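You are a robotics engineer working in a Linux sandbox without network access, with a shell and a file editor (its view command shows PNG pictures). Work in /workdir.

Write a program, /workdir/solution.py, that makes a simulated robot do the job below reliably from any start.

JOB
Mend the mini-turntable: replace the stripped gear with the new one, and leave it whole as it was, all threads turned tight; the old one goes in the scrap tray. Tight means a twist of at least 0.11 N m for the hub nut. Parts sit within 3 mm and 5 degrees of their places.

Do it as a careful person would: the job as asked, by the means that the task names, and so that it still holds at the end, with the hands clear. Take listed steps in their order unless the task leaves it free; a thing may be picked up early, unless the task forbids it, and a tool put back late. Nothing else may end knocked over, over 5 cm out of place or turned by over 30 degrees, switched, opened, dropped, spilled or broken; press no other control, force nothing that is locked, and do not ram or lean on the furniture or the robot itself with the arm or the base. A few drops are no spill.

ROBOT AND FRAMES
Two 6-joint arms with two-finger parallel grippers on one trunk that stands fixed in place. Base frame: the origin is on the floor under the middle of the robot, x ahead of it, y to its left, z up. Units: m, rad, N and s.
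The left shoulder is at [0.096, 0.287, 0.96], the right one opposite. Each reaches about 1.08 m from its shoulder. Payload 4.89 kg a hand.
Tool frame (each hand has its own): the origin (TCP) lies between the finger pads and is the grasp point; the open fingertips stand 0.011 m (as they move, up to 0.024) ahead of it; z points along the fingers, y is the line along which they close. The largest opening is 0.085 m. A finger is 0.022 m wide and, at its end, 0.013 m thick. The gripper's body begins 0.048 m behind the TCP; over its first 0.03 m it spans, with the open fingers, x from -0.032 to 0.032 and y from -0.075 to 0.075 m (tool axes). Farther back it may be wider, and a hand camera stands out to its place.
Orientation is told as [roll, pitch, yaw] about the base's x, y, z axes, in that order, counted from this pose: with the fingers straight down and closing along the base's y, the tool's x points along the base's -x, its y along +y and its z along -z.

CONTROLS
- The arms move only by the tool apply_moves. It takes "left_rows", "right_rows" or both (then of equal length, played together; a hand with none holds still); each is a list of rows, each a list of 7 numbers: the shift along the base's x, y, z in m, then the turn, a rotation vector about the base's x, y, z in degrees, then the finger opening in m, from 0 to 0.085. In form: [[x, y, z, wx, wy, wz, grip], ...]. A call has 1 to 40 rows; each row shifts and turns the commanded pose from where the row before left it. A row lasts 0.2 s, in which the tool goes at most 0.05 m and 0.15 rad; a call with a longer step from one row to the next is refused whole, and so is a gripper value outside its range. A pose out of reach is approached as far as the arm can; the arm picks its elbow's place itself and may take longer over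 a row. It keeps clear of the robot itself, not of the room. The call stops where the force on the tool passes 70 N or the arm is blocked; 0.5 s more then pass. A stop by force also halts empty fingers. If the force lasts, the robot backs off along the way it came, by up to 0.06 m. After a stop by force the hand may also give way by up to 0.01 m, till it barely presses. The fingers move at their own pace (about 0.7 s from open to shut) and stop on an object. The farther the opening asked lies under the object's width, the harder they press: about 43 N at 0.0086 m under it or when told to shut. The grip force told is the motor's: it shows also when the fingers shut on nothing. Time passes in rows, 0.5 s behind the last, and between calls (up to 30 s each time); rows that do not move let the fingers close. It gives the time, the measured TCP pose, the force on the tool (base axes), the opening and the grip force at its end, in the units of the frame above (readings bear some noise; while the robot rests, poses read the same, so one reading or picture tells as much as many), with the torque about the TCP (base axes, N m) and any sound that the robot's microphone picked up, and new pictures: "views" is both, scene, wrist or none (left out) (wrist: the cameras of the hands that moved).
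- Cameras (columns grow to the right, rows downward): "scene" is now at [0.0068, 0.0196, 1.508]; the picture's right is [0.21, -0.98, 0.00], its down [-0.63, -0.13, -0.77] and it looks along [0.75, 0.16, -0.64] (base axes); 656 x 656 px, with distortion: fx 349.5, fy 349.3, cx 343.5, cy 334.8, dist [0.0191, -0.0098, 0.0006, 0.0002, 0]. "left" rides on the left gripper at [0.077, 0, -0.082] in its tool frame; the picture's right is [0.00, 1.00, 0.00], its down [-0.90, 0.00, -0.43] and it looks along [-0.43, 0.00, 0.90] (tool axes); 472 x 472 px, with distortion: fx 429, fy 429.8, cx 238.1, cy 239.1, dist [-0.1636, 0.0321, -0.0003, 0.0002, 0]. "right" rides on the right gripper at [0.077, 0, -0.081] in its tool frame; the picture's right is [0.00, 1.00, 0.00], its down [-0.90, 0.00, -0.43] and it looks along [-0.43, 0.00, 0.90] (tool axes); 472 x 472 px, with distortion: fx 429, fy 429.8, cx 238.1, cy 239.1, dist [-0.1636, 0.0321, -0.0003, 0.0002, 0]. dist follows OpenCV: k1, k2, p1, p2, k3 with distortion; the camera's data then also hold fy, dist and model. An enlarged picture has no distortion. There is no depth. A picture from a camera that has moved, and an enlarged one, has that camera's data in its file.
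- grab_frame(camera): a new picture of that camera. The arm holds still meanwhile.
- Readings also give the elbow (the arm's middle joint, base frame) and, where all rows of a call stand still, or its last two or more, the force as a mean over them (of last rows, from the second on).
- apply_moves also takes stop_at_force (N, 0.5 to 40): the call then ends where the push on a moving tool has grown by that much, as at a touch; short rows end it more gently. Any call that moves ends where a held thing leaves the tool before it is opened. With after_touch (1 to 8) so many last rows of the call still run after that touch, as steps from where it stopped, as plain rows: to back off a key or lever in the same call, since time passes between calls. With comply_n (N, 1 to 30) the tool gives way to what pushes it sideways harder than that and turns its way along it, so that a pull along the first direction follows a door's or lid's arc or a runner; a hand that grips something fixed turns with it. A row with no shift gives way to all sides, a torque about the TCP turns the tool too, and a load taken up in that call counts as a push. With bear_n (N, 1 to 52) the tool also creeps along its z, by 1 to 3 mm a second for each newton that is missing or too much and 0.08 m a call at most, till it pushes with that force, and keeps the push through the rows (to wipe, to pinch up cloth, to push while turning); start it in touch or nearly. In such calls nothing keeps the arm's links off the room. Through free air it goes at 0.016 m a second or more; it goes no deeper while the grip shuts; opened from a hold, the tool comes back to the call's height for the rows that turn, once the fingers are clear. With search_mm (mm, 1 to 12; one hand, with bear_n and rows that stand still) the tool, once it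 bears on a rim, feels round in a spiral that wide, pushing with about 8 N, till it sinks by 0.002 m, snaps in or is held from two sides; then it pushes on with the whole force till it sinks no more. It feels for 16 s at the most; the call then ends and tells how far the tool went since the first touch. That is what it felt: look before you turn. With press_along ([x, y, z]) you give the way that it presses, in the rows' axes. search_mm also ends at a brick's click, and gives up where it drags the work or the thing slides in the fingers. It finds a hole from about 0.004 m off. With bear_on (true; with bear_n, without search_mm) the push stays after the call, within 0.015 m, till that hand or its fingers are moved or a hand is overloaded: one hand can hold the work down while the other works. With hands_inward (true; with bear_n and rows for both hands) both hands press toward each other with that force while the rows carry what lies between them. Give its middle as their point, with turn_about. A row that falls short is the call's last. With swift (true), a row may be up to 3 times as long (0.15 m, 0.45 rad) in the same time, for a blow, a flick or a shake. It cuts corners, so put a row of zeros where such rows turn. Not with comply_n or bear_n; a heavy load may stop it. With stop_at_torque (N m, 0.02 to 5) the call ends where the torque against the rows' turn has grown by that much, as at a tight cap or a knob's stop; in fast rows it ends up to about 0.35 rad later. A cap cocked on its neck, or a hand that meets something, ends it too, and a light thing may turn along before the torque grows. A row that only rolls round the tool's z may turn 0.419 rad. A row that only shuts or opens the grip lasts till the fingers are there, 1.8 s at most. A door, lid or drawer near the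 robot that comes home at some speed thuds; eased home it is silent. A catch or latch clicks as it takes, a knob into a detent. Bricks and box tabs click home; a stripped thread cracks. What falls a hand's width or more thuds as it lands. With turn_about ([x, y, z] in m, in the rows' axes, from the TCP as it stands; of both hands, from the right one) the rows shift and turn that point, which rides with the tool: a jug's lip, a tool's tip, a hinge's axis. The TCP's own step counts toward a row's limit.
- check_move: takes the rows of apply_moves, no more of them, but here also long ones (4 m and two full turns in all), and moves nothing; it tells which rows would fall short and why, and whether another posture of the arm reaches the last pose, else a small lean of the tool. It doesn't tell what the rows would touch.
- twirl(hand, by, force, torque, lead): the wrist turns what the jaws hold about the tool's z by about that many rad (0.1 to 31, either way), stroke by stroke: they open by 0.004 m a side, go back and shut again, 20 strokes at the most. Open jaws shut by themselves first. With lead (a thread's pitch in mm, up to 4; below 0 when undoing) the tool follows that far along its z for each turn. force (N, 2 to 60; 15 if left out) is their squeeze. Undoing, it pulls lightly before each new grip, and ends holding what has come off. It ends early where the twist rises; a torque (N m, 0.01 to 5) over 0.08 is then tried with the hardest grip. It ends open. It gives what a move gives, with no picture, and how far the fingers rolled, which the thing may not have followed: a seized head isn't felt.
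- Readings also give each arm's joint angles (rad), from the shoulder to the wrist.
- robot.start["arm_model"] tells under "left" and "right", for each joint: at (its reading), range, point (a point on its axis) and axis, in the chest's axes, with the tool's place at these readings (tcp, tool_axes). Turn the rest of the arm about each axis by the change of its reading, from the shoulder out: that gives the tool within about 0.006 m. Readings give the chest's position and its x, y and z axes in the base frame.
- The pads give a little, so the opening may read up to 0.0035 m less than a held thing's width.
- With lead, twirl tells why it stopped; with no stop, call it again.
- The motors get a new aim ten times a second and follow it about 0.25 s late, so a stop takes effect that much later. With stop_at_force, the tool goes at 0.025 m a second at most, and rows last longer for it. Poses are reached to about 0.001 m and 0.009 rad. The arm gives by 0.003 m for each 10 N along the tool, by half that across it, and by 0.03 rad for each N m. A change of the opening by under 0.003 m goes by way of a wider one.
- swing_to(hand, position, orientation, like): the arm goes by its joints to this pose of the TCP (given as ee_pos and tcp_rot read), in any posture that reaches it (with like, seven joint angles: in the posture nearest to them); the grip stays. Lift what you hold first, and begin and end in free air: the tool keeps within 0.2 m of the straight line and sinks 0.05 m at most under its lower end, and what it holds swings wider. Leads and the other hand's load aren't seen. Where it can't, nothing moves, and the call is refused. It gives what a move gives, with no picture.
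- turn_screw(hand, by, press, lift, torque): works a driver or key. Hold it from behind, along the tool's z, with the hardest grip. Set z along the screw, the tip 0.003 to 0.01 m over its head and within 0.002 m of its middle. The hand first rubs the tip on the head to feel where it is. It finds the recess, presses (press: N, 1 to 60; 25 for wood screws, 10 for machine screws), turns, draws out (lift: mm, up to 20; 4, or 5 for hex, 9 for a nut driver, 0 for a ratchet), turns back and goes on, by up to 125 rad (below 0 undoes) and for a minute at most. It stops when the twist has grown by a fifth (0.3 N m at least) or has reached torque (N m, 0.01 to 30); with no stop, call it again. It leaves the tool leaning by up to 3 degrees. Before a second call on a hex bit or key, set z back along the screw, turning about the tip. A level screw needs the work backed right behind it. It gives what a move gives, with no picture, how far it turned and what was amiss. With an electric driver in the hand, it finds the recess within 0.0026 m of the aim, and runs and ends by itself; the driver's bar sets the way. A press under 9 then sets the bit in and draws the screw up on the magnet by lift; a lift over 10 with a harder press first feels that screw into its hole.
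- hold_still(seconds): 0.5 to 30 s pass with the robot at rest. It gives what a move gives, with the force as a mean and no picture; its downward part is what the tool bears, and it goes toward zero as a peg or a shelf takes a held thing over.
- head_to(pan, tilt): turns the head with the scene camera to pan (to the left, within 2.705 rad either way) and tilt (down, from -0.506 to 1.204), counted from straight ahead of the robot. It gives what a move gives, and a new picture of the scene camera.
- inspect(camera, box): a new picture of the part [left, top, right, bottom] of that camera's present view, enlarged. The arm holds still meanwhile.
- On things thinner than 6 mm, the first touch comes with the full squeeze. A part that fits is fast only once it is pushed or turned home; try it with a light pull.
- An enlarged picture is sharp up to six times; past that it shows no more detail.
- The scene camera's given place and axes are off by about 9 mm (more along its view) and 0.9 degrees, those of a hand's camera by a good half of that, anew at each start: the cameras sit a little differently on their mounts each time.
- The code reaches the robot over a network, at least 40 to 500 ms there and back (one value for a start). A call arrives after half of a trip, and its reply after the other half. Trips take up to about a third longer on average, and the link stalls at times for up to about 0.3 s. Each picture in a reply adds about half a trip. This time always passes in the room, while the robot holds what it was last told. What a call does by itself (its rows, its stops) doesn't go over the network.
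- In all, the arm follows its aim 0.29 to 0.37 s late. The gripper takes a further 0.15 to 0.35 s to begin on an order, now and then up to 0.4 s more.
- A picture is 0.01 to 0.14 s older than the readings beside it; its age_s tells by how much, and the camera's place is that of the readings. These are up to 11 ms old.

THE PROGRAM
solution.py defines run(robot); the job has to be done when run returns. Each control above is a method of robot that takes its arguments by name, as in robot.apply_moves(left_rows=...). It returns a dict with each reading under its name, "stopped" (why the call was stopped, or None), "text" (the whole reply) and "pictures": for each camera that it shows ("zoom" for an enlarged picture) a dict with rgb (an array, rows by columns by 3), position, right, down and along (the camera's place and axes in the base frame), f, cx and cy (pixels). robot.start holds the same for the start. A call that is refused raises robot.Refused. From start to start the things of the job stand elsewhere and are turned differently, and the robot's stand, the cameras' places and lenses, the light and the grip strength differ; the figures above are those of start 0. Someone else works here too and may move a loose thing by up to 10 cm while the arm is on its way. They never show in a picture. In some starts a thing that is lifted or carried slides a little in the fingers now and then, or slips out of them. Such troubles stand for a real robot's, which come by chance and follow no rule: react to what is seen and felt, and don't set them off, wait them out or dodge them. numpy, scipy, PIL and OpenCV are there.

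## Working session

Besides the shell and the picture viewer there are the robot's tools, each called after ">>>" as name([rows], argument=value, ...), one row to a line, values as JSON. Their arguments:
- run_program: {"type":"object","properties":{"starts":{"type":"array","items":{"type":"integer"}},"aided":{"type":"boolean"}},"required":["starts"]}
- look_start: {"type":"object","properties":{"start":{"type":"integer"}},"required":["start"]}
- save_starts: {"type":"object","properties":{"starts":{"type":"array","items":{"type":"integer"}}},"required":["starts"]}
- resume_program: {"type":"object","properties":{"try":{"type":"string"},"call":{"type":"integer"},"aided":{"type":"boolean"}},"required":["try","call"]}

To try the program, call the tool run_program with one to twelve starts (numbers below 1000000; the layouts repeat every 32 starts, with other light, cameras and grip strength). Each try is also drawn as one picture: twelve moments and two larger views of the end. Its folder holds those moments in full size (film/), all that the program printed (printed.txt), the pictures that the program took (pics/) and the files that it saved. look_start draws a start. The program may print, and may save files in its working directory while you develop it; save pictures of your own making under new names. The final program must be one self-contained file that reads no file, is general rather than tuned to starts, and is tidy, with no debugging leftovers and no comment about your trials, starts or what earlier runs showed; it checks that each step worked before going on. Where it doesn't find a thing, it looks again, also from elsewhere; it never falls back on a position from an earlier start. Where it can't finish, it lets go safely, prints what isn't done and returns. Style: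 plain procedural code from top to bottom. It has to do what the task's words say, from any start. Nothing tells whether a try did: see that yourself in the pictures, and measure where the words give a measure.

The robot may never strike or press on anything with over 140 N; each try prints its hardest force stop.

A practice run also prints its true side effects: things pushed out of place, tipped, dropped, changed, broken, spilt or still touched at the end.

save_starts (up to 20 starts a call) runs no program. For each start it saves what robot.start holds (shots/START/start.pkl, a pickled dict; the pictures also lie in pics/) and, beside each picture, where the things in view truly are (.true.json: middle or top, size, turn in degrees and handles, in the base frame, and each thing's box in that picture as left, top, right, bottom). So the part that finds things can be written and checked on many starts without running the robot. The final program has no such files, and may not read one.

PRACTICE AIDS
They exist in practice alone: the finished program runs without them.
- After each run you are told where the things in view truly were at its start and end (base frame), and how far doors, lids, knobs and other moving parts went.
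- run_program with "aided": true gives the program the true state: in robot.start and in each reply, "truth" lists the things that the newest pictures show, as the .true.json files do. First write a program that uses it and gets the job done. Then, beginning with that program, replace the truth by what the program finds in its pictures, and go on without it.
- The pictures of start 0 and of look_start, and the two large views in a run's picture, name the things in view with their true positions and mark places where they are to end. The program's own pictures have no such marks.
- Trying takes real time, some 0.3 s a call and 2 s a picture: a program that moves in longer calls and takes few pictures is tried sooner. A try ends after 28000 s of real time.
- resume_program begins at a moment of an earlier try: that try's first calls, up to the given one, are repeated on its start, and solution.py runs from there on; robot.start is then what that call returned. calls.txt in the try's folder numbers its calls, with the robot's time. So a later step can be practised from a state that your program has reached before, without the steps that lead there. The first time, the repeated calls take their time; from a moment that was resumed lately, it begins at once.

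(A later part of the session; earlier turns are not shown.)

```bash
cd /workdir; cat src/3_job.py
```

```text
# ---------------------------------------------------------------------------
# Looking
# ---------------------------------------------------------------------------

SURE, LIKELY, FAINT = 0.42, 0.33, 0.25  # qualities of a match from near, from afar and on the spindle
NUT_STANDS = 0.68  # higher, since a nut on its side also looks much like a standing one
BENCH_HEIGHT = 0.765  # only a first guess: the hand's camera measures the board's level
SPINDLE_TIP = 0.084
PILOT = 0.006  # how much higher the nut rests when it is off its thread
TRAY_FLOOR = 0.004
TOOTH = np.radians(15)

# Views for the camera's calibration: turn and lean of the hand, distance, and shift to the side.
CALIBRATION_VIEWS = [(0, 0, 0.23, 0), (0, -0.25, 0.22, 0.05), (0, 0.3, 0.22, -0.05), (1.3, 0, 0.21, 0),
                     (2.4, 0.1, 0.21, 0.03), (-1.3, -0.2, 0.22, -0.03), (-1.3, 0.3, 0.22, 0.04)]

SEARCH_VIEWS = [(0, -0.2), (1.3, -0.1), (-1.3, 0.1)]  # turn and lean of the hand

# The parts that can topple, with the range of the tilt at which they then lie.
TOPPLING = {"nut": (1.47, 1.67), "old gear": (TOPPLED, np.pi), "new gear": (TOPPLED, np.pi)}


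def look(job):
    """A view through the camera of the hand at work, without the fingers."""
    hand = job["hand"]
    picture = command(job, "grab_frame", camera=hand)["pictures"][hand]
    view = make_view(picture, hand_pose(job) @ job["cameras"][hand])
    return covered(view, [transform(hand_pose(job), corners) for corners in finger_solids(reading(job, "grip_width"))])


def solids_round(job, height, *left_out):
    """The solids of the known things that stand higher than this."""
    solids = [transform(pose, corners) for name, pose in job["things"].items() if name not in left_out
              for corners in SHAPES[name]["solids"]]
    return [corners for corners in solids if corners[:, 2].max() > height]


def unhidden(job, view, name, pose):
    """The view without what stands higher than the thing."""
    return covered(view, solids_round(job, pose[2, 3] + top_of(name) + 0.001, name))


def look_at(job, target, turn=0.0, lean=0.0, distance=0.23, aside=0.0):
    """Aim the hand's camera at a place and look; a far place is seen more from the side."""
    hand = job["hand"]
    place = offset(*target[:3, 3], yaw=bearing(job, hand, target))
    aimed = offset(yaw=turn) @ offset(pitch=lean) @ offset(0.077 - 0.36 * distance, aside, 0.93 * distance - 0.082)
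    for slant in np.arange(0, 1.0, 0.1):
        pose = place @ offset(pitch=-slant) @ aimed
        lowest = transform(pose, hand_points(WIDE_OPEN))[:, 2].min()
        pose = raised(pose, max(0, job["level"] + TRAVEL_HEIGHT - 0.012 - lowest))
        if can_reach(job, hand, pose):
            travel_to(job, pose)
            return look(job)
    return None


def calibrate(job, shape, guess, middle):
    """Find how the camera of the hand at work sits, from views of one thing. Gives the thing's pose."""
    set_grip(job, WIDE_OPEN)
    for turn_all in (0, 0.5):
        views, seeds = [], []
        for turn, lean, distance, aside in CALIBRATION_VIEWS:
            view = look_at(job, raised(guess, middle), turn - turn_all, lean, distance, aside)
            if view is None:
                continue
            seed, score = match_wide(view, shape, guess, 0.03 if seeds else 0.12, rise=0.012)
            if score > SURE:
                seed = seed @ offset(yaw=wrapped(yaw_of(seed) - yaw_of(guess), shape["period"] or 7)
                                     + yaw_of(guess) - yaw_of(seed))
                guess = guess if seeds else seed
                views.append(view)
                seeds.append(seed)
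        if len(views) >= 5:
            pose, mount, miss = fit(views, shape, guess, [0.03, 0.03, 0.03, 0, 0, 0.1 * bool(shape["period"])],
                                    (3, 4, 3, 2, 2), [0.007] * 3 + [0.015] * 3, seeds)
            if miss < 0.7:
                job["cameras"][job["hand"]] = job["cameras"][job["hand"]] @ mount
                job["calibrated"].append(job["hand"])
                return pose
    raise RuntimeError(f"the {job['hand']} hand's camera could not be calibrated")


def find_board(job):
    """The rough pose of the turntable's frame, from the first clear look of the scene camera, or else its best."""
    pan, tilt = job["readings"]["head pan, tilt"]
    matches = []
    for attempt, aside in enumerate((0, 0, 0.5, -0.5, 1.0, -1.0)):
        if attempt == 1:
            use_hand(job, "right")
            park(job)
        picture = command(job, "head_to", pan=pan + aside, tilt=tilt)["pictures"]["scene"]
        view = make_view(picture, camera_pose(picture))
        pose, _ = match_wide(view, SHAPES["turntable"], offset(0.7, 0.6 * np.sin(pan + aside), BENCH_HEIGHT), 0.6)
        matches += [match_near(view, SHAPES["board"], pose @ offset(yaw=quarter * np.pi / 2), 0.006, 0.1)
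                    for quarter in range(4)]
        pose, score = max(matches, key=lambda pair: pair[1])
        if score > 0.55:
            break
    if score < LIKELY:
        raise RuntimeError("the turntable was not found")
    return pose


def survey(job):
    """Find the turntable, choose the main hand, calibrate its camera and find the gear and the tray."""
    rough = find_board(job)
    job["level"] = rough[2, 3]
    job["main"], helper = sorted(HANDS, key=lambda hand: apart(arm_root(job, hand), rough))
    take_up(job, helper)
    use_hand(job, job["main"])
    axis = calibrate(job, SHAPES["top"], rough, 0.06)
    job["level"] = axis[2, 3]
    things = job["things"]
    things.update({name: raised(axis, SEATS[name]) for name in ("nut", "platter")})
    for turn in (0, 0.8, -0.8):
        view = look_at(job, raised(axis, 0.02), turn, distance=0.3)
        frame, score = match_near(unhidden(job, view, "frame", axis), SHAPES["frame"], axis) if view else (axis, 0)
        if score > SURE:
            break
    else:
        raise RuntimeError("the turntable's frame was not found")
    things["frame"] = frame
    things["base"] = offset(*axis[:3, 3], yaw=yaw_of(frame))
    things.update({name: raised(things["base"], SEATS[name]) for name in STACK})
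    search(job, ["new gear", "tray"], frame @ offset(x=0.2))


def on_spindle(job, pose):
    return apart(pose, job["things"]["base"]) < 0.005 and tilt_of(pose) < 0.07


def match_on_spindle(job, view, name, yaw):
    """A part's pose on the spindle, seated or not, and the match's quality."""
    base, shape = job["things"]["base"], SHAPES[name]
    seat = offset(*base[:3, 3], yaw=yaw) @ offset(z=SEATS[name])
    view = unhidden(job, view, name, raised(seat, 0.008))
    poses = grid(raised(seat, 0.008), z=(0.008, 0.001), yaw=(shape["period"] / 2, np.radians(2.5)))
    pose = fit([view], shape, ranked(view, shape["edges"], poses, 1.5)[0],
               [0.0001, 0.0001, 0.002, 0, 0, 0.1 * bool(shape["period"])], (3, 2, 2))[0]
    if pose[2, 3] < seat[2, 3] + 0.003:
        return match_near(view, shape, raised(pose, seat[2, 3] - pose[2, 3]), 0.002, 0.05)
    return pose, quality(view, shape, pose)


def match_on_bench(job, view, name, near):
    """The pose of a loose thing that stands on the board, and the match's quality."""
    frame = job["things"]["frame"]
    centre = offset(*near[:2, 3], job["level"], yaw=yaw_of(frame))

    def on_board(poses):
        local = transform(np.linalg.inv(frame), poses[:, :3, 3])
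        return (off_board(job, poses[:, :3, 3]) < 0.005) & (abs(local[:, :2]).max(axis=1) > 0.09)

    return match_wide(view, SHAPES[name], centre, 0.26, allowed=on_board)


def search(job, names, near):
    """Look for things that stand on the board: round a place, and then all over it."""
    use_hand(job, job["main"])
    set_grip(job, WIDE_OPEN)
    frame = job["things"]["frame"]
    places = [(offset(*near[:2, 3], job["level"]), 0, 0.34)]
    places += [(frame @ offset(x, -0.02), 0, 0.34) for x in (0.22, 0, -0.22)]
    places += [(frame @ offset(x, y), turn, 0.27) for y, turn in ((-0.09, 0.9), (0.05, -0.9))
               for x in (-0.25, -0.09, 0.09, 0.25)]
    missing = list(names)
    for place, turn, distance in places:
        view = look_at(job, place, turn, distance=distance)
        for name in list(missing) if view else []:
            pose, score = match_on_bench(job, view, name, place)
            if score >= LIKELY:
                job["things"][name] = pose
                missing.remove(name)
        if not missing:
            return
    raise RuntimeError("not found: " + ", ".join(missing))


def lies_flat(job, pose):
    return tilt_of(pose) < 0.06 and abs(pose[2, 3] - job["level"]) < 0.002


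def top_of(name):
    return SHAPES[name]["edges"][:, 2].max()


def shows_neck(views, nut):
    near = grid(nut, x=(0.001, 0.0005), y=(0.001, 0.0005))
    return np.median([likeness(view, edge_field(view, 0.8), NUT_NECK, near).max() for view in views]) > 0.55


def match_lost(job, views, name, centre, colour):
    """The pose of a part that may lie in any way near a place, or None."""
    shape = SHAPES[name]
    masks = [silhouette(view, colour) for view in views]
    step = max(0.003, radius_of(shape) / 8)
    places = grid(centre, x=(0.12, step), y=(0.12, step), z=(0.054, step))
    pose, score = match_fallen(views, masks, shape, places, (0, TOPPLED))
    if name in TOPPLING:
        outline = outline_fit(views, masks, shape, pose[None])[0]
        if score < (NUT_STANDS if name == "nut" else LIKELY) or score + outline < 0.95:
            pose, score = match_fallen(views, masks, shape, places, TOPPLING[name])
            score *= score > 0.72
    if name == "nut" and tilt_of(pose) < TOPPLED and shows_neck(views, pose):
        pose = pose @ offset(z=top_of(name), pitch=np.pi)
    points = transform(pose, part_points(name))
    hovers = min(gaps(points, solids_round(job, job["level"])).min(), points[:, 2].min() - job["level"])
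    return pose if score >= LIKELY and hovers < 0.008 else None


def search_lost(job, name):
    """Look for a part from three sides: round the place where it was lost, then all over the bench.

    A second round looks from other sides and allows for a wider range of colour.
    """
    use_hand(job, job["main"])
    set_grip(job, WIDE_OPEN)
    lost_at, frame = job["lost at"], job["things"]["frame"]
    places = [frame @ offset(x, y) for x in (-0.4, -0.2, 0, 0.2, 0.4) for y in (-0.1, 0.12)]
    places = [lost_at] + sorted(places, key=lambda place: apart(place, lost_at))
    rounds = zip((0, 0.6), job["colours"].get(name, 2 * [SHAPES[name]["colour"]]))
    for turn_all, colour, near in [(turn, colour, place) for turn, colour in rounds for place in places]:
        centre = offset(*near[:2, 3], job["level"] + 0.03)
        views = [look_at(job, centre, turn + turn_all, lean, 0.27) for turn, lean in SEARCH_VIEWS]
        views = [view for view in views if view]
        pose = match_lost(job, views, name, centre, colour) if len(views) > 1 else None
        if pose is None:
            continue
        if tilt_of(pose) > TOPPLED:
            heading = np.arctan2(-pose[1, 2], -pose[0, 2])
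            pose = offset(*pose[:3, 3], yaw=heading) @ offset(pitch=-tilt_of(pose))
        elif not SHAPES[name]["period"]:
            pose = pose @ offset(yaw=yaw_of(lost_at) - yaw_of(pose))
        if lies_flat(job, pose) or on_spindle(job, pose):
            pose = offset(*pose[:3, 3], yaw=yaw_of(pose))
        job["things"][name] = pose
        return
    raise RuntimeError(f"the {name} is lost")


def forget(job, name):
    job["lost at"] = job["things"].pop(name)


def confirm(job, name, view):
    """Bring a thing's pose up to date from a view; a thing that is not there is forgotten."""
    expected, shape = job["things"][name], SHAPES[name]
    if on_spindle(job, expected):
        if name != "platter":
            check_axis(job, view)
        pose, score = match_on_spindle(job, view, name, yaw_of(expected))
    else:
        pose, score = match_near(unhidden(job, view, name, expected), shape, expected, 0.006, np.pi / 6)
    if score < (FAINT if on_spindle(job, pose) else NUT_STANDS if name == "nut" else SURE):
        forget(job, name)
        raise RuntimeError(f"the {name} is not where it was expected")
    if shape["period"]:
        turned = yaw_of(pose) - yaw_of(expected)
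        pose = pose @ offset(yaw=wrapped(turned, shape["period"]) - turned)
    if name in TOPPLING and job["hand"] == job["main"]:
        job["colours"].setdefault(name, colours_at(view, shape, pose))
    job["things"][name] = pose


def check_hold(job, view):
    """Measure how the held part sits in the fingers. Gives whether it sits as it was taken."""
    shape, tool, hold = SHAPES[job["held"]], hand_pose(job), job["hold"]
    pose, score = match_near(view, shape, tool @ hold, 0.002, 0)
    pads = tool @ offset(z=-0.015)
    slides = grid(pads, x=(0.014, 0.0008), z=(0.01, 0.001), pitch=(0.5, 0.05)) @ np.linalg.inv(pads) @ tool @ hold
    slid = ranked(view, open_edges(view, shape, tool @ hold), slides, 1.5)[0]
    slid = fit([view], shape, slid, [0.002, 0.002, 0.002, 0.05, 0.05, 0], (3, 2, 2))[0]
    if quality(view, shape, slid) > max(score + 0.15, LIKELY):
        job["hold"] = np.linalg.inv(tool) @ slid
        return False
    if score < LIKELY:
        return False
    job["hold"] = np.linalg.inv(tool) @ pose
    return apart(pose, tool @ hold) < 0.0015


def check_axis(job, view):
    """Measure the spindle's place anew, since the base has some play in its frame."""
    things, name = job["things"], job["held"]
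    guide = "platter" if "platter" in things and on_spindle(job, things["platter"]) else "base"
    held = [transform(hand_pose(job) @ job["hold"], corners) for corners in SHAPES[name]["solids"]] if name else []
    view = covered(unhidden(job, view, guide, things[guide]), held)
    pose, score = match_near(view, SHAPES[guide], things[guide], 0.003)
    if score > 0.55 and name != "platter":
        things["base"][:2, 3] = pose[:2, 3]


# ---------------------------------------------------------------------------
# Choosing grips and places
# ---------------------------------------------------------------------------

STACK = ("nut", "platter", "ring", "bridge", "old gear")
ALL_ROUND = np.radians(sorted(range(-150, 181, 30), key=abs))
LEANS = (0, 0.2, -0.2, 0.4, 0.6, 0.75)  # of the hand, its camera going up
LEAN_LIMITS = (-0.45, 0.8)  # past these the camera or the wrist comes too near the bench

# width: between the pads. opening: to come down with. height: of the TCP over the part's foot.
# headings: of the hand on the part. fits: the turns at which the part fits its seat.
# tries: turns to try, in degrees, where it does not go down. spot: where on the board it is best laid.
GEAR_GRIP = dict(width=0.020, opening=0.040, height=0.036, headings=np.radians(range(30, 360, 60)),
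                 fits=np.radians([0, 60, -60, 120, -120, 180]), tries=[0, 3, -3, 6, -6], spot=(0, -0.13))
GRIPS = {
    "nut": dict(width=0.024, opening=0.040, height=0.026, headings=ALL_ROUND, fits=ALL_ROUND,
< truncated lines 312-591 >
...job["hold"], part_points(job["held"]))])
    points = transform(tool, points)
    rise = job["level"] + OVER_BOARD - points[:, 2].min()
    for corners in solids_round(job, job["level"]):
        near = gaps(points - [0, 0, 1], [corners]) < BESIDE_THINGS
        if near.any():
            rise = max(rise, corners[:, 2].max() + OVER_THINGS - points[near, 2].min())
    return rise


def lift(job):
    """Lift the held part off the spindle, or off whatever it lies on."""
    rise = carrying_rise(job, job["aim"])
    if rise > 0.003 and feel_to(job, raised(job["aim"], rise), 12) > 0.005:
        raise RuntimeError("it is held down")


def carry_over(job, tool):
    """Carry the held part to above a pose of the hand, low, so that it cannot fall far."""
    for leg in legs_to(job, raised(tool, carrying_rise(job, tool))):
        way = [job["aim"]] + way_to(job, leg, 0.015)
        least = np.array([pose[2, 3] + carrying_rise(job, pose) for pose in way])
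        rows_apart = abs(np.arange(len(way)) - np.arange(len(way))[:, None])
        heights = (least - 0.025 * rows_apart).max(axis=1)
        way = [raised(pose, height - pose[2, 3]) for pose, height in zip(way, heights)]
        stopped = follow(job, way_to(job, way[0], 0.025) + way[1:])
        if stopped:
            raise RuntimeError(stopped)


def release(job):
    """Open the fingers and note the part where the hand has put it."""
    name, part = job["held"], hand_pose(job) @ job["hold"]
    height = part[2, 3] if on_spindle(job, part) else job["level"] + TRAY_FLOOR * in_tray(job, name, part)
    job["things"][name] = offset(*part[:2, 3], height, yaw=yaw_of(part))
    job["held"] = None
    set_grip(job, jaws_for(name, part, hand_pose(job))[1])


def seat_part(job, seat):
    """Slide the held part down the spindle. Where it sticks, feel round in a spiral, then try it turned."""
    grip = np.linalg.inv(job["hold"])
    height = (seat @ grip)[2, 3]
    over = job["level"] + SPINDLE_TIP + 0.005 - seat[2, 3]
    for turn in np.radians(GRIPS[job["held"]]["tries"]):
        go_to(job, seat @ offset(z=over, yaw=turn) @ grip, 0.001)
        if feel_to(job, seat @ offset(z=-0.002, yaw=turn) @ grip, TOUCH, 0.002) == 0:
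            return
        while hand_pose(job)[2, 3] > height + 0.002:
            before = hand_pose(job)[2, 3]
            follow(job, [job["aim"]], bear_n=8, search_mm=3)
            job["aim"] = hand_pose(job)
            if job["aim"][2, 3] > before - 0.0015:
                break
            seat = offset(*(job["aim"] @ job["hold"] - seat)[:2, 3]) @ seat
        else:
            return
        over = job["aim"][2, 3] - height + 0.005
        go_to(job, seat @ offset(z=over, yaw=turn) @ grip)
    raise RuntimeError("it does not go down to its seat")


def set_down(job, goal):
    """Lower the held part until it stands on the board or in the tray."""
    short = feel_to(job, raised(goal, -0.002) @ np.linalg.inv(job["hold"]), TOUCH, 0.003)
    if short > 0.015:
        job["blocked"].append(transform(goal, SHAPES[job["held"]]["solids"][0]))
        raise RuntimeError("something is in its way")


def lay(job, destination):
    """Bring the held part to the spindle, the tray or the board, let go and look at it.

    A part that was found toppled may settle in any way, so it is to be looked for afresh.
    """
    name = job["held"]
    lift(job)
    goals = goals_for(job, name, destination)
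    goal = choose_goal(job, job["hand"], name, job["hold"], goals, hand_pose(job))
    if goal is None:
        raise RuntimeError(f"it cannot be brought to the {destination}")
    carry_over(job, goal @ np.linalg.inv(job["hold"]))
    if destination == "spindle":
        view = look(job)
        if not check_hold(job, view):
            raise RuntimeError("it has slid in the fingers")
        check_axis(job, view)
        seat_part(job, offset(*(job["things"]["base"] - goal)[:2, 3]) @ goal)
    else:
        set_down(job, goal)
    release(job)
    back_away(job)
    if job["toppled"]:
        forget(job, name)
        return
    view = look(job)
    confirm(job, name, view)
    if destination == "tray":
        confirm(job, "tray", view)


def let_go(job):
    """After a mishap: lay a held part on the board, open the fingers and lift the hand."""
    try:
        if job["held"]:
            lay(job, "board")
    except RuntimeError as trouble:
        print("While laying it on the board:", trouble)
        if job["held"]:
            feel_to(job, raised(job["aim"], job["level"] - job["aim"][2, 3]), TOUCH)
            release(job)
    set_grip(job, max(0.04, min(WIDE_OPEN, reading(job, "grip_width") + 0.012)))
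    back_away(job)


def lies_at(job, name, part, destination):
    if destination == "spindle":
        return on_spindle(job, part) and part[2, 3] < job["level"] + SEATS[name] + PILOT * (name == "nut") + 0.0025
    if destination == "tray":
        return in_tray(job, name, part)
    return lies_flat(job, part)


def pick_up(job, name, destination):
    """Take a part. Gives where this grip can bring it: the destination, or else the board."""
    part = job["things"][name]
    choice = None if lies_askew(job, part) else choose_grip(job, name, destination)
    if choice is None:
        destination, choice = "board", choose_grip(job, name, "board")
    if choice is None:
        missed(job, name, "no hand can get at it")
    hand, grip = choice
    use_hand(job, hand)
    if hand not in job["calibrated"] and lies_flat(job, part):
        job["things"][name] = calibrate(job, SHAPES[name], part, 0.015)
    come_down_on(job, name, grip)
    shut_on(job, name, grip)
    return destination


def locate(job, name):
    """A part's pose. If it is not known, or the tray's is not, it is looked for."""
    if "tray" not in job["things"]:
        search(job, ["tray"], job["lost at"])
    if name not in job["things"]:
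        search_lost(job, name)
    return job["things"][name]


def carry(job, name, destination):
    """Bring a part to the spindle, the tray or the board, and see that it is there."""
    for _ in range(15):
        if not job["held"] and lies_at(job, name, locate(job, name), destination):
            return
        try:
            lay(job, destination if job["held"] else pick_up(job, name, destination))
        except RuntimeError as trouble:
            print(f"{name}: {trouble}; trying again")
            let_go(job)
    raise RuntimeError(f"the {name} could not be brought to the {destination}")


# ---------------------------------------------------------------------------
# Turning the platter and the hub nut
# ---------------------------------------------------------------------------

SOCKET_PLAY = np.radians(4.5)  # of the platter on the gear's hub, to either side
PITCH = 0.001
TIGHT = 0.16  # N m, safely over the 0.11 asked for


def reach_round(job, name):
    """Bring the main hand's open fingers round the platter's hub or the nut on the spindle."""
    part = locate(job, name)
    use_hand(job, job["main"])
    come_down_on(job, name, offset(z=GRIPS[name]["height"], yaw=bearing(job, job["hand"], part) - yaw_of(part)))


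def turn_platter(job, by, **options):
    """Turn the hand slowly about the platter's axis. Gives why that was stopped, or None."""
    platter = job["things"]["platter"]
    grip = np.linalg.inv(platter) @ job["aim"]
    turns = np.linspace(0, by, int(abs(by) / 0.012) + 2)[1:]
    return follow(job, [platter @ offset(yaw=turn) @ grip for turn in turns], **options)


def centre_platter(job):
    """Feel for both ends of the platter's play, since no picture shows its turn, and leave it midway.

    On the way back it goes past the middle, to bring the gear to the middle of its own play.
    """
    reach_round(job, "platter")
    set_grip(job, 0)
    if not holding(job, GRIPS["platter"]["width"]):
        raise RuntimeError("the fingers did not get hold of the platter")
    ends = []
    for way in (1, -1):
        if not turn_platter(job, way * np.radians(22), stop_at_torque=0.1):
            raise RuntimeError("the platter does not engage the gear")
        ends.append(yaw_of(hand_pose(job)))
        turn_platter(job, -way * SOCKET_PLAY)
    turn_platter(job, wrapped(ends[0] - ends[1]) / 2)
    turn_platter(job, -SOCKET_PLAY)
    set_grip(job, GRIPS["platter"]["opening"])
    back_away(job)


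def turn_nut(job, by, rise, **options):
    """Twirl the nut, which stands so far over its seat. Gives why that stopped and the nut's travel."""
    nut = job["things"]["nut"]
    height = job["level"] + SEATS["nut"] + np.clip(rise, 0, PILOT) + GRIPS["nut"]["height"]
    go_to(job, offset(*nut[:2, 3], height, yaw=bearing(job, job["hand"], nut)), 0.0015)
    lead = float(1000 * PITCH * np.sign(by))
    reply = command(job, "twirl", hand=job["hand"], by=by, force=30, lead=lead, **options)
    job["grip"], job["aim"] = GRIPS["nut"]["opening"], hand_pose(job)
    return str(reply["stopped"]), abs(reply["fingers rolled"]) * PITCH / (2 * np.pi)


def screw_off(job):
    """Undo the hub nut until it comes off its thread; it is then held."""
    reach_round(job, "nut")
    rise, grip = 0.0, offset(z=GRIPS["nut"]["height"])
    for _ in range(6):
        why, travel = turn_nut(job, -14, rise)
        rise += travel
        if "come off" in why:
            job["things"]["nut"] = hand_pose(job) @ np.linalg.inv(grip)
            shut_on(job, "nut", grip)
            return
    raise RuntimeError("it does not come off")


def screw_on(job):
    """Screw the hub nut down until its twist rises. Gives whether it is then tight and down on the platter."""
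    reach_round(job, "nut")
    rise, tight = PILOT, False
    for _ in range(6):
        why, travel = turn_nut(job, 14, rise, torque=TIGHT)
        rise, tight = rise - travel, "torque asked for" in why
        if tight:
            break
    back_away(job)
    confirm(job, "nut", look(job))
    return tight and job["things"]["nut"][2, 3] < job["level"] + SEATS["nut"] + 0.002


def undo_nut(job):
    for _ in range(4):
        nut = locate(job, "nut")
        try:
            if on_spindle(job, nut):
                screw_off(job)
            return
        except RuntimeError as trouble:
            print(f"nut: {trouble}; trying again")
            let_go(job)
    raise RuntimeError("the hub nut could not be undone")


def fasten_nut(job):
    """Set the nut on the spindle, centre the platter under it and screw the nut tight."""
    for _ in range(4):
        carry(job, "nut", "spindle")
        try:
            centre_platter(job)
            if screw_on(job):
                return
            print("nut: it did not get tight on the platter; starting it afresh")
            screw_off(job)
        except RuntimeError as trouble:
            print(f"nut: {trouble}; trying again")
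            let_go(job)
    raise RuntimeError("the hub nut could not be tightened")


# ---------------------------------------------------------------------------
# The job
# ---------------------------------------------------------------------------


def new_job(robot):
    chest = offset(*robot.start["chest position"])
    chest[:3, :3] = np.array(robot.start["chest axes"]).T
    job = {
        "robot": robot, "readings": dict(robot.start), "arms": robot.start["arm_model"], "chest": chest,
        "main": None,           # the hand that works on the turntable
        "tray hand": None,      # the hand that laid the old gear in the tray
        "hand": None,           # the hand at work,
        "aim": None,            # the pose that it was last sent to,
        "grip": None,           # the opening last asked of it,
        "held": None,           # the name of the part in it,
        "hold": None,           # that part's pose in the hand's frame,
        "width": None,          # its width between the pads,
        "toppled": False,       # and whether it was found toppled
        "cameras": {},          # each hand's camera in the hand's frame
        "calibrated": [],       # the hands for which that has been measured
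        "level": BENCH_HEIGHT,  # of the board's top
        "things": {},           # their poses as last seen
        "colours": {},          # of the small parts in this light
        "homes": {},            # where the parts belong on the spindle
        "lost at": None,        # the last known pose of a thing that is missing
        "blocked": [],          # solids on the board where a part could not be set down
        "misses": [],           # poses of the hand at which the last grips failed
    }
    for hand in HANDS:
        take_up(job, hand)
        job["cameras"][hand] = np.linalg.inv(hand_pose(job)) @ camera_pose(robot.start["pictures"][hand])
    return job


def take_apart(job):
    job["homes"]["nut"] = job["things"]["nut"]
    undo_nut(job)
    for name in ("nut", "platter", "ring", "bridge"):
        carry(job, name, "board")


def scrap_old_gear(job):
    carry(job, "old gear", "tray")
    job["tray hand"] = job["hand"]


def put_together(job):
    """The new gear's teeth go in line with the frame, and the platter's socket follows the gear's hub."""
    things, homes = job["things"], job["homes"]
    old_turn = yaw_of(homes["old gear"])
    homes["new gear"] = offset(yaw=old_turn - wrapped(old_turn - yaw_of(things["frame"]), TOOTH))
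    carry(job, "new gear", "spindle")
    homes["platter"] = homes["platter"] @ offset(yaw=wrapped(yaw_of(things["new gear"]) - old_turn, np.pi / 3))
    for name in ("bridge", "ring", "platter"):
        carry(job, name, "spindle")


def check_scrap(job):
    """See that the old gear still lies in the tray, and put it back if not."""
    use_hand(job, job["tray hand"])
    set_grip(job, WIDE_OPEN)
    view = look_at(job, job["things"]["old gear"])
    for name in ("tray", "old gear") if view else ():
        try:
            confirm(job, name, view)
        except RuntimeError as trouble:
            print(f"{name}: {trouble}; looking again")
    carry(job, "old gear", "tray")


STEPS = [
    ("finding the turntable, the new gear and the tray", survey),
    ("taking the turntable apart", take_apart),
    ("laying the stripped gear in the scrap tray", scrap_old_gear),
    ("putting the turntable together with the new gear", put_together),
    ("tightening the hub nut", fasten_nut),
    ("a last look at the scrap tray", check_scrap),
]


def run(robot):
    job = new_job(robot)
    for number, (_, step) in enumerate(STEPS):
        try:
            step(job)
        except RuntimeError as trouble:
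            print(f"Stopped: {trouble}.")
            print("Not done:", "; ".join(task for task, _ in STEPS[number:]))
            break
    else:
        print("Done: the new gear is in, the hub nut is tight and the stripped gear lies in the scrap tray.")
    for step in (let_go, park):
        try:
            step(job)
        except RuntimeError as trouble:
            print(f"While taking the hand away: {trouble}.")
```

>>> run_program(starts=[26,5,15,3], aided=true)

```text
start 26: the program ran to its end; ended at 840 s after 264 calls; force stops 0; side effects: none; picture: runs/044_start26/film.png
truly, at the start (base frame, m): gear middle [0.733, 0.047, 0.781], turned 48.0 degrees; mini-turntable platter middle [0.796, 0.194, 0.826], turned -45.0 degrees; hub nut middle [0.796, 0.194, 0.844], turned -45.0 degrees; scrap tray top [0.906, 0.087, 0.769], turned 125.0 degrees; yellow painting t-shirt middle [0.664, 0.689, 0.784]; mini-turntable base middle [0.796, 0.194, 0.807], turned -45.0 degrees
truly, at the end (base frame, m): gear middle [0.733, 0.047, 0.781], turned 48.0 degrees; gear bridge middle [0.698, 0.328, 0.768], turned 135.0 degrees; slip ring middle [0.638, 0.417, 0.769], turned -15.0 degrees; mini-turntable platter middle [0.563, 0.316, 0.776], turned -45.0 degrees; hub nut middle [0.721, 0.402, 0.772], turned -163.0 degrees; stripped gear middle [0.794, 0.193, 0.806], turned -45.0 degrees; scrap tray top [0.906, 0.087, 0.769], turned 125.0 degrees
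   grip plain
   grip plain
   grip plain
   grip plain
   grip plain
BLOCKED bridge board (-179.4 59.3 0.0) yaw 25.7 tilt 0.0 from 16 mm
   grip RIM
RECOVERED
   grip plain
BLOCKED bridge frame (58.1 -77.5 8.0) yaw -139.4 tilt 0.0 from 12 mm
   grip RIM
RECOVERED
   grip plain
BLOCKED bridge bench (-23.5 171.6 -25.0) yaw -156.2 tilt 0.0 from 26 mm
   grip RIM
   the bridge is not where it was expected
   grip plain
RECOVERED
   grip plain
BLOCKED nut bench (-29.2 146.0 -25.0) yaw 28.6 tilt 0.0 from 0 mm
   grip plain
RECOVERED
   grip plain
dev it slipped out of the fingers
   grip RIM
RECOVERED
Done: the new gear is in, the hub nut is tight and the stripped gear lies in the scrap tray.
real 1217 s, cpu 139 s, calls 264

start 5: the program ran to its end; ended at 785 s after 258 calls; force stops 0; side effects: none; picture: runs/044_start5/film.png
truly, at the start (base frame, m): gear middle [0.427, -0.433, 0.781], turned -14.0 degrees; mini-turntable platter middle [0.55, -0.425, 0.826], turned -90.0 degrees; hub nut middle [0.55, -0.425, 0.844], turned -90.0 degrees; scrap tray top [0.518, -0.622, 0.769], turned -79.0 degrees; scrap tray middle [0.518, -0.622, 0.776], turned -79.0 degrees; mini-turntable base middle [0.55, -0.425, 0.807], turned -90.0 degrees; repair board middle [0.53, -0.425, 0.756], turned -90.0 degrees; yellow painting t-shirt middle [0.807, 0.018, 0.784]
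truly, at the end (base frame, m): gear middle [0.427, -0.433, 0.781], turned -14.0 degrees; gear bridge middle [0.575, -0.262, 0.768], turned -90.0 degrees; slip ring middle [0.595, -0.154, 0.769], turned -91.0 degrees; mini-turntable platter middle [0.471, -0.175, 0.776], turned -90.0 degrees; hub nut middle [0.645, -0.225, 0.772], turned -82.0 degrees; stripped gear middle [0.548, -0.426, 0.806], turned -90.0 degrees; scrap tray top [0.518, -0.622, 0.769], turned -79.0 degrees; mini-turntable base middle [0.55, -0.425, 0.807], turned -90.0 degrees; repair board middle [0.53, -0.425, 0.756], turned -90.0 degrees; top tool cabinet drawer middle [0.719, 0.6, 0.872], slid to 0.0 (shut 0.0, open 0.375); scrap tray middle [0.518, -0.622, 0.776], turned -79.0 degrees
truly, parts that move: top tool cabinet drawer slides from 0 (shut) to 375 (open) mm: 0 at the start, 0 to 0 on the way, 0 at the end
   grip plain
   grip plain
   grip plain
   grip plain
   grip plain
BLOCKED bridge board (-117.4 -89.2 0.0) yaw -49.0 tilt 0.0 from 10 mm
   grip RIM
RECOVERED
   grip plain
BLOCKED bridge frame (81.8 -60.9 8.0) yaw -145.4 tilt 0.0 from 12 mm
   grip RIM
RECOVERED
   grip plain
BLOCKED bridge bench (-150.4 169.4 -25.0) yaw 163.4 tilt 0.0 from 28 mm
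   grip RIM
RECOVERED
   grip plain
BLOCKED nut bench (-146.2 144.7 -25.0) yaw 124.6 tilt 0.0 from 24 mm
   grip plain
RECOVERED
   grip plain
BLOCKED bridge board (-171.0 63.4 0.0) yaw 58.2 tilt 0.0 from 16 mm
   grip RIM
RECOVERED
Done: the new gear is in, the hub nut is tight and the stripped gear lies in the scrap tray.
real 1165 s, cpu 132 s, calls 258

start 15: the program ran to its end; ended at 765 s after 231 calls; force stops 0; side effects: none; picture: runs/044_start15/film.png
truly, at the start (base frame, m): gear middle [0.88, -0.007, 0.781], turned 28.0 degrees; mini-turntable platter middle [0.796, 0.124, 0.826], turned -45.0 degrees; hub nut middle [0.796, 0.124, 0.844], turned -45.0 degrees; scrap tray top [0.99, -0.071, 0.769], turned -45.0 degrees; mini-turntable base middle [0.796, 0.124, 0.807], turned -45.0 degrees; repair board middle [0.781, 0.109, 0.756], turned -45.0 degrees; yellow painting t-shirt middle [0.664, 0.618, 0.784]; turntable leaflet middle [1.004, 0.359, 0.873], turned -63.0 degrees
truly, at the end (base frame, m): gear middle [0.88, -0.007, 0.781], turned 28.0 degrees; gear bridge middle [0.698, 0.256, 0.768], turned -45.0 degrees; slip ring middle [0.638, 0.346, 0.769], turned -45.0 degrees; mini-turntable platter middle [0.562, 0.243, 0.776], turned -45.0 degrees; hub nut middle [0.721, 0.332, 0.772], turned 127.0 degrees; stripped gear middle [0.794, 0.123, 0.806], turned -45.0 degrees; scrap tray top [0.99, -0.071, 0.769], turned -45.0 degrees
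   grip plain
   grip plain
   grip plain
   grip plain
   grip plain
BLOCKED bridge board (-176.0 58.4 0.0) yaw -165.7 tilt 0.0 from 16 mm
   grip RIM
RECOVERED
   grip plain
BLOCKED bridge frame (79.0 55.6 8.0) yaw 125.3 tilt 0.0 from 12 mm
   grip RIM
RECOVERED
   grip plain
BLOCKED bridge bench (-120.6 170.4 -25.0) yaw 156.7 tilt 0.0 from 26 mm
   grip RIM
RECOVERED
   grip plain
BLOCKED nut bench (-150.1 145.3 -25.0) yaw -152.5 tilt 0.0 from 0 mm
   grip plain
RECOVERED
   grip plain
BLOCKED bridge board (-180.3 56.9 0.0) yaw 39.7 tilt 0.0 from 14 mm
   grip RIM
RECOVERED
Done: the new gear is in, the hub nut is tight and the stripped gear lies in the scrap tray.
real 1171 s, cpu 162 s, calls 231

start 3: the program ran to its end; ended at 1081 s after 326 calls; force stops 0; side effects: none; picture: runs/044_start3/film.png
truly, at the start (base frame, m): gear middle [0.767, 0.047, 0.781], turned 158.0 degrees; mini-turntable platter middle [0.831, 0.159, 0.826], turned -45.0 degrees; hub nut middle [0.831, 0.159, 0.844], turned -45.0 degrees; scrap tray top [0.907, -0.09, 0.769], turned -52.0 degrees; yellow painting t-shirt middle [0.7, 0.653, 0.784]
truly, at the end (base frame, m): gear middle [0.767, 0.047, 0.781], turned 158.0 degrees; gear bridge middle [0.884, 0.328, 0.743], turned -44.0 degrees; slip ring middle [0.671, 0.381, 0.769], turned -45.0 degrees; mini-turntable platter middle [0.596, 0.279, 0.776], turned -45.0 degrees; hub nut middle [0.756, 0.366, 0.772], turned 70.0 degrees; stripped gear middle [0.83, 0.158, 0.806], turned -45.0 degrees; scrap tray top [0.907, -0.09, 0.769], turned -52.0 degrees
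   grip plain
   grip plain
   grip plain
   grip plain
   grip plain
BLOCKED bridge board (-182.8 53.5 0.0) yaw 6.8 tilt 0.0 from 16 mm
   grip RIM
RECOVERED
   grip plain
BLOCKED bridge frame (-67.9 80.7 8.0) yaw -163.3 tilt 0.0 from 12 mm
   grip RIM
   it slipped out of the fingers
   grip plain
RECOVERED
   grip plain
BLOCKED bridge bench (-84.1 166.4 -25.0) yaw -11.7 tilt 0.0 from 26 mm
   the fingers met something on their way down
   no hand can get at it
   no hand can get at it
   no hand can get at it
   no hand can get at it
   no hand can get at it
   grip plain
BLOCKED nut bench (-166.1 145.4 -25.0) yaw 179.6 tilt 0.0 from 26 mm
   grip plain
RECOVERED
dev the fingers met something on their way down
   no hand can get at it
   no hand can get at it
   no hand can get at it
   no hand can get at it
   no hand can get at it
   no hand can get at it
Done: the new gear is in, the hub nut is tight and the stripped gear lies in the scrap tray.
real 1557 s, cpu 293 s, calls 326
```

```bash
cd /workdir; sed -n 312,592p src/3_job.py
```

```text
                tries=[0, 0], spot=(-0.2, 0.095)),
    "platter": dict(width=0.040, opening=0.060, height=0.030, headings=ALL_ROUND, fits=GEAR_GRIP["fits"],
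                    tries=sorted(range(-28, 33, 4), key=abs), spot=(-0.25, -0.08)),
    "ring": dict(width=0.054, opening=0.068, height=0.021, headings=ALL_ROUND, fits=ALL_ROUND,
                 tries=[0, 0], spot=(-0.27, 0.045)),
    "bridge": dict(width=0.054, opening=0.068, height=0.021, headings=(0, np.pi), fits=(0, np.pi),
                   tries=[0, 1, -1, 2, -2], spot=(-0.163, 0.025)),
    "old gear": GEAR_GRIP,
    "new gear": GEAR_GRIP,
}

# For pinching a toppled part across its faces: its width between the pads, which is more than a gear's
# thickness while its disc leans, and how far the fingertips stay from its axis.
PINCHES = {"nut": (0.014, 0.0), "old gear": (0.0105, 0.016), "new gear": (0.0105, 0.016)}

# The width between the pads and the opening, for taking the bridge or the ring between its hole and its side.
RIM_JAWS = (0.0165, 0.026)


def gaps(points, solids):
    """How far each point is from the nearest of some upright solids."""
    nearest = np.full(len(points), np.inf)
    for corners in solids:
        outline = cv2.convexHull(np.float32(corners[:, :2]))[:, 0]
        sides = np.roll(outline, -1, axis=0) - outline
        outward = sides[:, ::-1] * [1, -1] / (np.linalg.norm(sides, axis=1, keepdims=True) + 1e-9)
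        beside = (points[:, :2] @ outward.T - (outline * outward).sum(axis=1)).max(axis=1)
        nearest = np.minimum(nearest, np.maximum(beside, points[:, 2] - corners[:, 2].max()))
    return nearest


def off_board(job, points):
    """How far each point lies outside the board's edge, seen from above."""
    return gaps(points - [0, 0, 1], [transform(job["things"]["frame"], BOARD)])


def hand_points(opening):
    """Points all through the hand, in its own frame."""
    points = []
    for corners in finger_solids(opening) + HAND_BODY:
        bounds = zip(corners.min(axis=0), corners.max(axis=0))
        spans = [np.linspace(low, high, min(14, int((high - low) / 0.012) + 2)) for low, high in bounds]
        points.append(np.stack(np.meshgrid(*spans), axis=-1).reshape(-1, 3))
    return np.vstack(points)


def part_points(name):
    """Points all through a part, in its own frame."""
    outside = np.vstack([SHAPES[name]["edges"][::2, :3], *SHAPES[name]["solids"]])
    return np.vstack([outside, outside[::3] * [0.6, 0.6, 1], outside[::6] * [0.25, 0.25, 1]])


def in_tray(job, name, pose):
    if "tray" not in job["things"]:
        return False
    points = transform(np.linalg.inv(job["things"]["tray"]) @ pose, part_points(name))
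    return points[:, 2].min() < 0.012 and gaps(points - [0, 0, 1], SHAPES["tray"]["solids"][:1]).max() < 0


def jaws_for(name, part, tool):
    """The part's width between the pads, and the opening to come down with, which passes all of a toppled part."""
    if tilt_of(part) < TOPPLED:
        by_rim = abs((np.linalg.inv(tool) @ part)[1, 3]) > 0.012
        return RIM_JAWS if by_rim else (GRIPS[name]["width"], GRIPS[name]["opening"])
    if abs(part[:3, 2] @ tool[:3, 1]) > 0.5:
        return PINCHES[name][0], PINCHES[name][0] + 0.018
    return GRIPS[name]["width"], 2 * radius_of(SHAPES[name]) + 0.015


def room_at(job, name, part, tool):
    """The room that the open hand has at a pose, when the part lies at its own.

    At a toppled part the fingers go far to shut, so they need room on the way too.
    """
    width, opening = jaws_for(name, part, tool)
    points = transform(tool, hand_points(opening))
    ground = transform(part, part_points(name))[:, 2].min()
    if points[:, 2].min() < min(ground, job["level"]) - 0.001:
        return -1.0
    if tilt_of(part) > TOPPLED:
        points = transform(tool, np.vstack([hand_points(gap) for gap in np.linspace(width, opening, 5)]))
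    solids = solids_round(job, ground + 0.002, name)
    if ground < job["level"] - 0.012:
        solids.append(transform(job["things"]["frame"], BOARD))
    return gaps(points, solids).min()


def can_work_at(job, hand, tool):
    return can_reach(job, hand, tool, above(tool, 0.03), hover_over(job, tool))


def free_spots(job, name):
    """Poses on the board with room for a part, the best first. One that was found toppled may roll, so it gets more."""
    best = job["things"]["frame"] @ offset(*GRIPS[name]["spot"])
    spots = np.array(sorted(grid(best, x=(0.5, 0.02), y=(0.3, 0.02)), key=lambda spot: round(apart(spot, best), 6)))
    points = transform(spots, part_points(name) * [1, 1, 0])
    inside = -off_board(job, points.reshape(-1, 3)).reshape(len(spots), -1).max(axis=1)
    spots, points, inside = spots[inside > 0], points[inside > 0], inside[inside > 0]
    others = solids_round(job, job["level"], name) + job["blocked"]
    rooms = np.minimum(inside + 0.008, gaps(points.reshape(-1, 3), others).reshape(len(spots), -1).min(axis=1))
    wanted = (0.03, 0.016) if job["held"] and job["toppled"] else (0.016,)
    return [spot for room in wanted for spot in spots[rooms > room][:16]]


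def goals_for(job, name, destination):
    """The poses at which a part may end on the spindle, in the tray or on the board, the best first."""
    things = job["things"]
    if destination == "spindle":
        seat = offset(*things["base"][:3, 3], yaw=yaw_of(job["homes"][name]))
        return [seat @ offset(z=SEATS[name] + PILOT * (name == "nut"), yaw=turn) for turn in GRIPS[name]["fits"]]
    if destination == "tray":
        return [things["tray"] @ offset(z=TRAY_FLOOR, yaw=turn) for turn in ALL_ROUND]
    turns = GRIPS[name]["fits"] if name == "bridge" else ALL_ROUND
    return [spot @ offset(yaw=turn) for spot in free_spots(job, name) for turn in turns]


def resting(name, hold, goal):
    """The held part's pose at a goal. Where the hand cannot lean so far, it is tilted.

    A pinched part stays toppled and will settle toward its top, so its top is put over the goal.
    """
    tool, middle = goal @ np.linalg.inv(hold), hold
    if abs(tool[2, 1]) > 0.5:
        tool, middle = offset(yaw=yaw_of(tool)), hold @ offset(z=top_of(name))
    lean = np.arctan2(-tool[2, 0], tool[2, 2])
    tool = tool @ offset(pitch=np.clip(lean, *LEAN_LIMITS) - lean)
    points = np.vstack([hand_points(GRIPS[name]["width"]), transform(hold, part_points(name))])
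    x, y = (goal - tool @ middle)[:2, 3]
    return offset(x, y, goal[2, 3] - transform(tool, points)[:, 2].min()) @ tool @ hold


def choose_goal(job, hand, name, hold, goals, start):
    """The pose to which the hand can bring a part that it holds so, or None.

    Of the goals at the best place, the one that asks the least turn from the hand's start is taken.
    A pinched part gets a quarter turn, so that the next grip can come from another side.
    """
    places = [tuple(goal[:2, 3].round(4)) for goal in goals]
    heading = yaw_of(start) + yaw_of(hold) + np.pi / 2 * (abs(hold[1, 2]) > 0.5)
    turns = [0 if on_spindle(job, goal) else abs(wrapped(yaw_of(goal) - heading)) for goal in goals]
    for index in np.lexsort((turns, [places.index(place) for place in places])):
        goal = goals[index] if on_spindle(job, goals[index]) else resting(name, hold, goals[index])
        tool = goal @ np.linalg.inv(hold)
        if can_work_at(job, hand, tool) and room_at(job, name, goal, tool) > 0.003:
            return goal
    return None


def standing_grips(name, leans):
    """Poses of the hand on a standing part, each with its cost. The fingertips go equally deep in all."""
    grip = GRIPS[name]
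    for lean in leans:
        height = grip["height"] - 0.024 + 0.012 * np.cos(lean) + 0.011 * abs(np.sin(lean))
        for heading in grip["headings"]:
            yield offset(z=height, yaw=heading) @ offset(pitch=lean) @ offset(z=0.012), 2 * abs(lean)


def rim_grips(name):
    """Poses of the hand with the edge of one fingertip in a part's hole, for a part that has one side blocked."""
    for heading in GRIPS[name]["headings"] if name in ("bridge", "ring") else ():
        for side in (-0.02, 0.02):
            lowest_edge = offset(yaw=heading) @ offset(0.0035, side, top_of(name) - 0.0045, pitch=0.45)
            yield lowest_edge @ offset(x=-0.011, z=0.0235), 2.0


def toppled_grips(name, part):
    """Poses of the hand on a toppled part, with the pads level; the cost is the tilt that the part keeps.

    Fingers that lean over a gear's disc take the hub nearer its end.
    """
    width = GRIPS[name]["width"]
    ground = transform(part, part_points(name))[:, 2].min()
    overhang = max(0, radius_of(SHAPES[name]) - width / 2)
    for heading, way in ((0, 1), (np.pi, -1)):
        for pitch in (-0.5, -0.25, 0, 0.25, 0.5, 0.75):
            lean = pitch + way * tilt_of(part)
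            past_end = overhang * np.tan(np.clip(abs(lean) - np.pi / 2, 0, 1.3)) - 0.006
            pose = offset(z=top_of(name) + past_end, yaw=heading) @ offset(pitch=lean) @ offset(z=0.012)
            lowest = transform(part @ pose, np.vstack(finger_solids(width)))[:, 2].min()
            back = max(0, ground + 0.002 - lowest) / np.cos(pitch)
            if past_end < 0.005:
                yield pose @ offset(z=back), 4 * max(0.5, abs(lean - np.clip(lean, *LEAN_LIMITS)))
    if np.sin(tilt_of(part)) > 0.7:
        yield from pinches(name, part)


def pinches(name, part):
    """Poses of the hand across a toppled part's faces. They cannot right it, but get it away from what it lies by."""
    width, distance = PINCHES[name]
    for lean in (0, 0.3, -0.3):
        tips = offset(z=width / 2, yaw=lean) @ offset(x=distance, pitch=tilt_of(part))
        for heading in (np.pi / 2, -np.pi / 2):
            yield tips @ offset(z=0.024, yaw=heading), 5.6


def choose_grip(job, name, destination):
    """The hand, and its pose in the part's frame, that brings a part to a destination, or None.

    Work on the spindle is done upright with the main hand. Far places are reached by
    leaning the hand about the line of its pads, so that the part stays level.
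    """
    part = job["things"][name]
    upright = destination == "spindle" or on_spindle(job, part)
    if tilt_of(part) > TOPPLED:
        grips = toppled_grips(name, part)
    else:
        grips = standing_grips(name, [0]) if upright else [*standing_grips(name, LEANS), *rim_grips(name)]
    options = []
    for pose, cost in grips:
        tool = part @ pose
        room = room_at(job, name, part, tool)
        if room < (0.003 if destination == "spindle" else -0.002):
            continue
        misses = sum(np.linalg.norm(step_between(tool, miss) * [1, 1, 1, 0.04, 0.04, 0.04]) < 0.01
                     for miss in job["misses"])
        cost += tilt_of(tool) + 2 * abs(tool[2, 1]) + misses + 60 * max(0, 0.012 - room) + 600 * max(0, 0.003 - room)
        for hand in [job["main"]] if upright else HANDS:
            twist = abs(wrapped(yaw_of(tool) - bearing(job, hand, part)))
            options.append((cost + 0.2 * twist + 1.5 * (hand != job["main"]), hand, pose))
    goals = goals_for(job, name, destination)
    for _, hand, pose in sorted(options, key=lambda option: option[0]):
        if can_work_at(job, hand, part @ pose):
            if choose_goal(job, hand, name, np.linalg.inv(pose), goals, part @ pose) is not None:
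                return hand, pose
    return None


# ---------------------------------------------------------------------------
# Taking, carrying and laying down
# ---------------------------------------------------------------------------

TOUCH = 4.0  # N
OVER_BOARD, OVER_THINGS, BESIDE_THINGS = 0.025, 0.015, 0.018  # the room kept round a carried part


def lies_askew(job, part):
    return not lies_flat(job, part) and not on_spindle(job, part)


def missed(job, name, why):
    """Note a grip that failed; the part is to be looked for afresh."""
    job["misses"].append(hand_pose(job))
    forget(job, name)
    raise RuntimeError(why)


def come_down_on(job, name, grip):
    """Bring the open fingers round a part. One that lies askew is less well known, so they go deeper."""
    part = job["things"][name]
    _, job["grip"] = jaws_for(name, part, part @ grip)
    travel_to(job, hover_over(job, part @ grip))
    deeper = 0.003 * lies_askew(job, part)
    if not deeper:
        confirm(job, name, look(job))
    tool = job["things"][name] @ grip
    go_to(job, above(tool, 0.03))
    if feel_to(job, above(tool, -deeper), TOUCH) > 0.0035 + deeper:
        missed(job, name, "the fingers met something on their way down")
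    if not deeper and apart(tool, hand_pose(job)) > 0.0008:
        go_to(job, offset(*(tool - job["aim"])[:2, 3]) @ job["aim"])


def shut_on(job, name, grip):
    """Shut the fingers on a part and note how it sits in them."""
    part = job["things"][name]
    job["width"], _ = jaws_for(name, part, part @ grip)
    set_grip(job, 0)
    if not holding(job, job["width"]):
        missed(job, name, "the fingers did not get hold of it")
    del job["things"][name]
    job["misses"].clear()
    if on_spindle(job, part):
        job["homes"].setdefault(name, part)
    job["held"], job["hold"], job["toppled"] = name, np.linalg.inv(grip), tilt_of(part) > TOPPLED
    job["hold"][[0, 2], 3] = (np.linalg.inv(hand_pose(job)) @ part)[[0, 2], 3]


def carrying_rise(job, tool):
    """How much higher than at this pose the hand must be to carry its part clear of everything."""
    points = np.vstack([hand_points(job["width"]), transform(job["hold"], part_points(job["held"]))])
    points = transform(tool, points)
```

```bash
cd /workdir; cat lg.sh; ls runs/044_start3 | head -30; sed -n '/BLOCKED bridge bench/,/BLOCKED nut/p' runs/044_start3/log.txt | cut -c1-220 | head -80
```

```text
#!/bin/bash
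sed -e 's/stopped in row \([0-9]*\) ([a-z]* hand): the held thing left the tool; the commanded pose is now the measured one/SLIP row \1/' -e 's/apply_moves/mv/' -e 's/tilt 0.0 //g' -e 's/ y[a]*$//' -e 's/  */ /g' "$@" | cut -c1-170
calls.txt
cam_005.npy
cam_005.pkl
cam_005.png
cam_007.npy
cam_007.pkl
cam_007.png
cam_009.npy
cam_009.pkl
cam_009.png
cam_012.npy
cam_012.pkl
cam_012.png
cam_014.npy
cam_014.pkl
cam_014.png
cam_016.npy
cam_016.pkl
cam_016.png
cam_018.npy
cam_018.pkl
cam_018.png
cam_020.npy
cam_020.pkl
cam_020.png
cam_023.npy
cam_023.pkl
cam_023.png
cam_025.npy
cam_025.pkl
BLOCKED bridge bench (-84.1 166.4 -25.0) yaw -11.7 tilt 0.0 from 26 mm
[177 589s] FALLEN bridge (888.4 335.6 740.3) yaw -56.6 tilt 0.0
   any way (885.5 330.3 744.2) yaw -47.4 tilt 14.0 0.69 
[185 604s] found bridge (885.5 330.3 744.2) yaw -47.4 tilt 14.0  TRUE [0.884, 0.329] foot 0.739 yaw -44.0 tilt 4
[189 630s]     apply_moves (892.7 339.2 782.7) yaw 129.4 tilt 25.7 w 26.1  TOUCH  [0.8, 0.3, -0.5] aim (888.8 335.7 805.1) y
[189 630s]   missed (892.7 339.2 782.7) yaw 129.4 tilt 25.7 w 26.1
   the fingers met something on their way down
[192 634s] FALLEN bridge (885.5 330.3 744.2) yaw -47.4 tilt 14.0
   any way (885.1 330.4 739.7) yaw 135.5 tilt 14.2 0.74 
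[199 650s] found bridge (885.1 330.4 739.7) yaw 135.5 tilt 14.2  TRUE [0.884, 0.329] foot 0.74 yaw -44.0 tilt 0
[199 650s]   missed (885.5 333.8 964.9) yaw -80.3 tilt 5.8 w 85.2
   no hand can get at it
[200 665s] FALLEN bridge (885.1 330.4 739.7) yaw 135.5 tilt 14.2
   any way (885.1 330.3 740.5) yaw 134.7 tilt 14.2 0.71 
[207 679s] found bridge (885.1 330.3 740.5) yaw 134.7 tilt 14.2  TRUE [0.884, 0.329] foot 0.74 yaw -44.0 tilt 0
[207 679s]   missed (884.0 333.4 965.3) yaw -80.3 tilt 5.6 w 85.2
   no hand can get at it
[208 694s] FALLEN bridge (885.1 330.3 740.5) yaw 134.7 tilt 14.2
   any way (885.1 330.6 740.1) yaw -44.9 tilt 14.7 0.74 
[216 709s] found bridge (885.1 330.6 740.1) yaw -44.9 tilt 14.7  TRUE [0.884, 0.329] foot 0.74 yaw -44.0 tilt 0
[216 709s]   missed (885.0 333.2 965.5) yaw -80.4 tilt 5.9 w 85.2
   no hand can get at it
[217 723s] FALLEN bridge (885.1 330.6 740.1) yaw -44.9 tilt 14.7
   any way (885.1 330.4 740.1) yaw -44.6 tilt 14.4 0.74 
[224 737s] found bridge (885.1 330.4 740.1) yaw -44.6 tilt 14.4  TRUE [0.884, 0.329] foot 0.74 yaw -44.0 tilt 0
[224 737s]   missed (883.5 334.4 964.4) yaw -80.2 tilt 5.6 w 85.2
   no hand can get at it
[225 750s] FALLEN bridge (885.1 330.4 740.1) yaw -44.6 tilt 14.4
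   any way (885.3 330.7 739.7) yaw -44.7 tilt 14.0 0.74 
[232 764s] found bridge (885.3 330.7 739.7) yaw -44.7 tilt 14.0  TRUE [0.884, 0.329] foot 0.74 yaw -44.0 tilt 0
[232 764s]   missed (884.4 333.5 966.3) yaw -80.2 tilt 5.9 w 85.2
   no hand can get at it
[235 783s]   confirm nut True (757.0 367.1 765.3) yaw 135.4 tilt 0.0 q[0.89]  TRUE [0.757, 0.367] foot 0.765 yaw 91.0 tilt 0
   grip plain
[238 789s]   shut left (757.3 367.3 791.0) yaw -14.1 tilt 0.3 w 23.3 35.9
BLOCKED nut bench (-166.1 145.4 -25.0) yaw 179.6 tilt 0.0 from 26 mm
```

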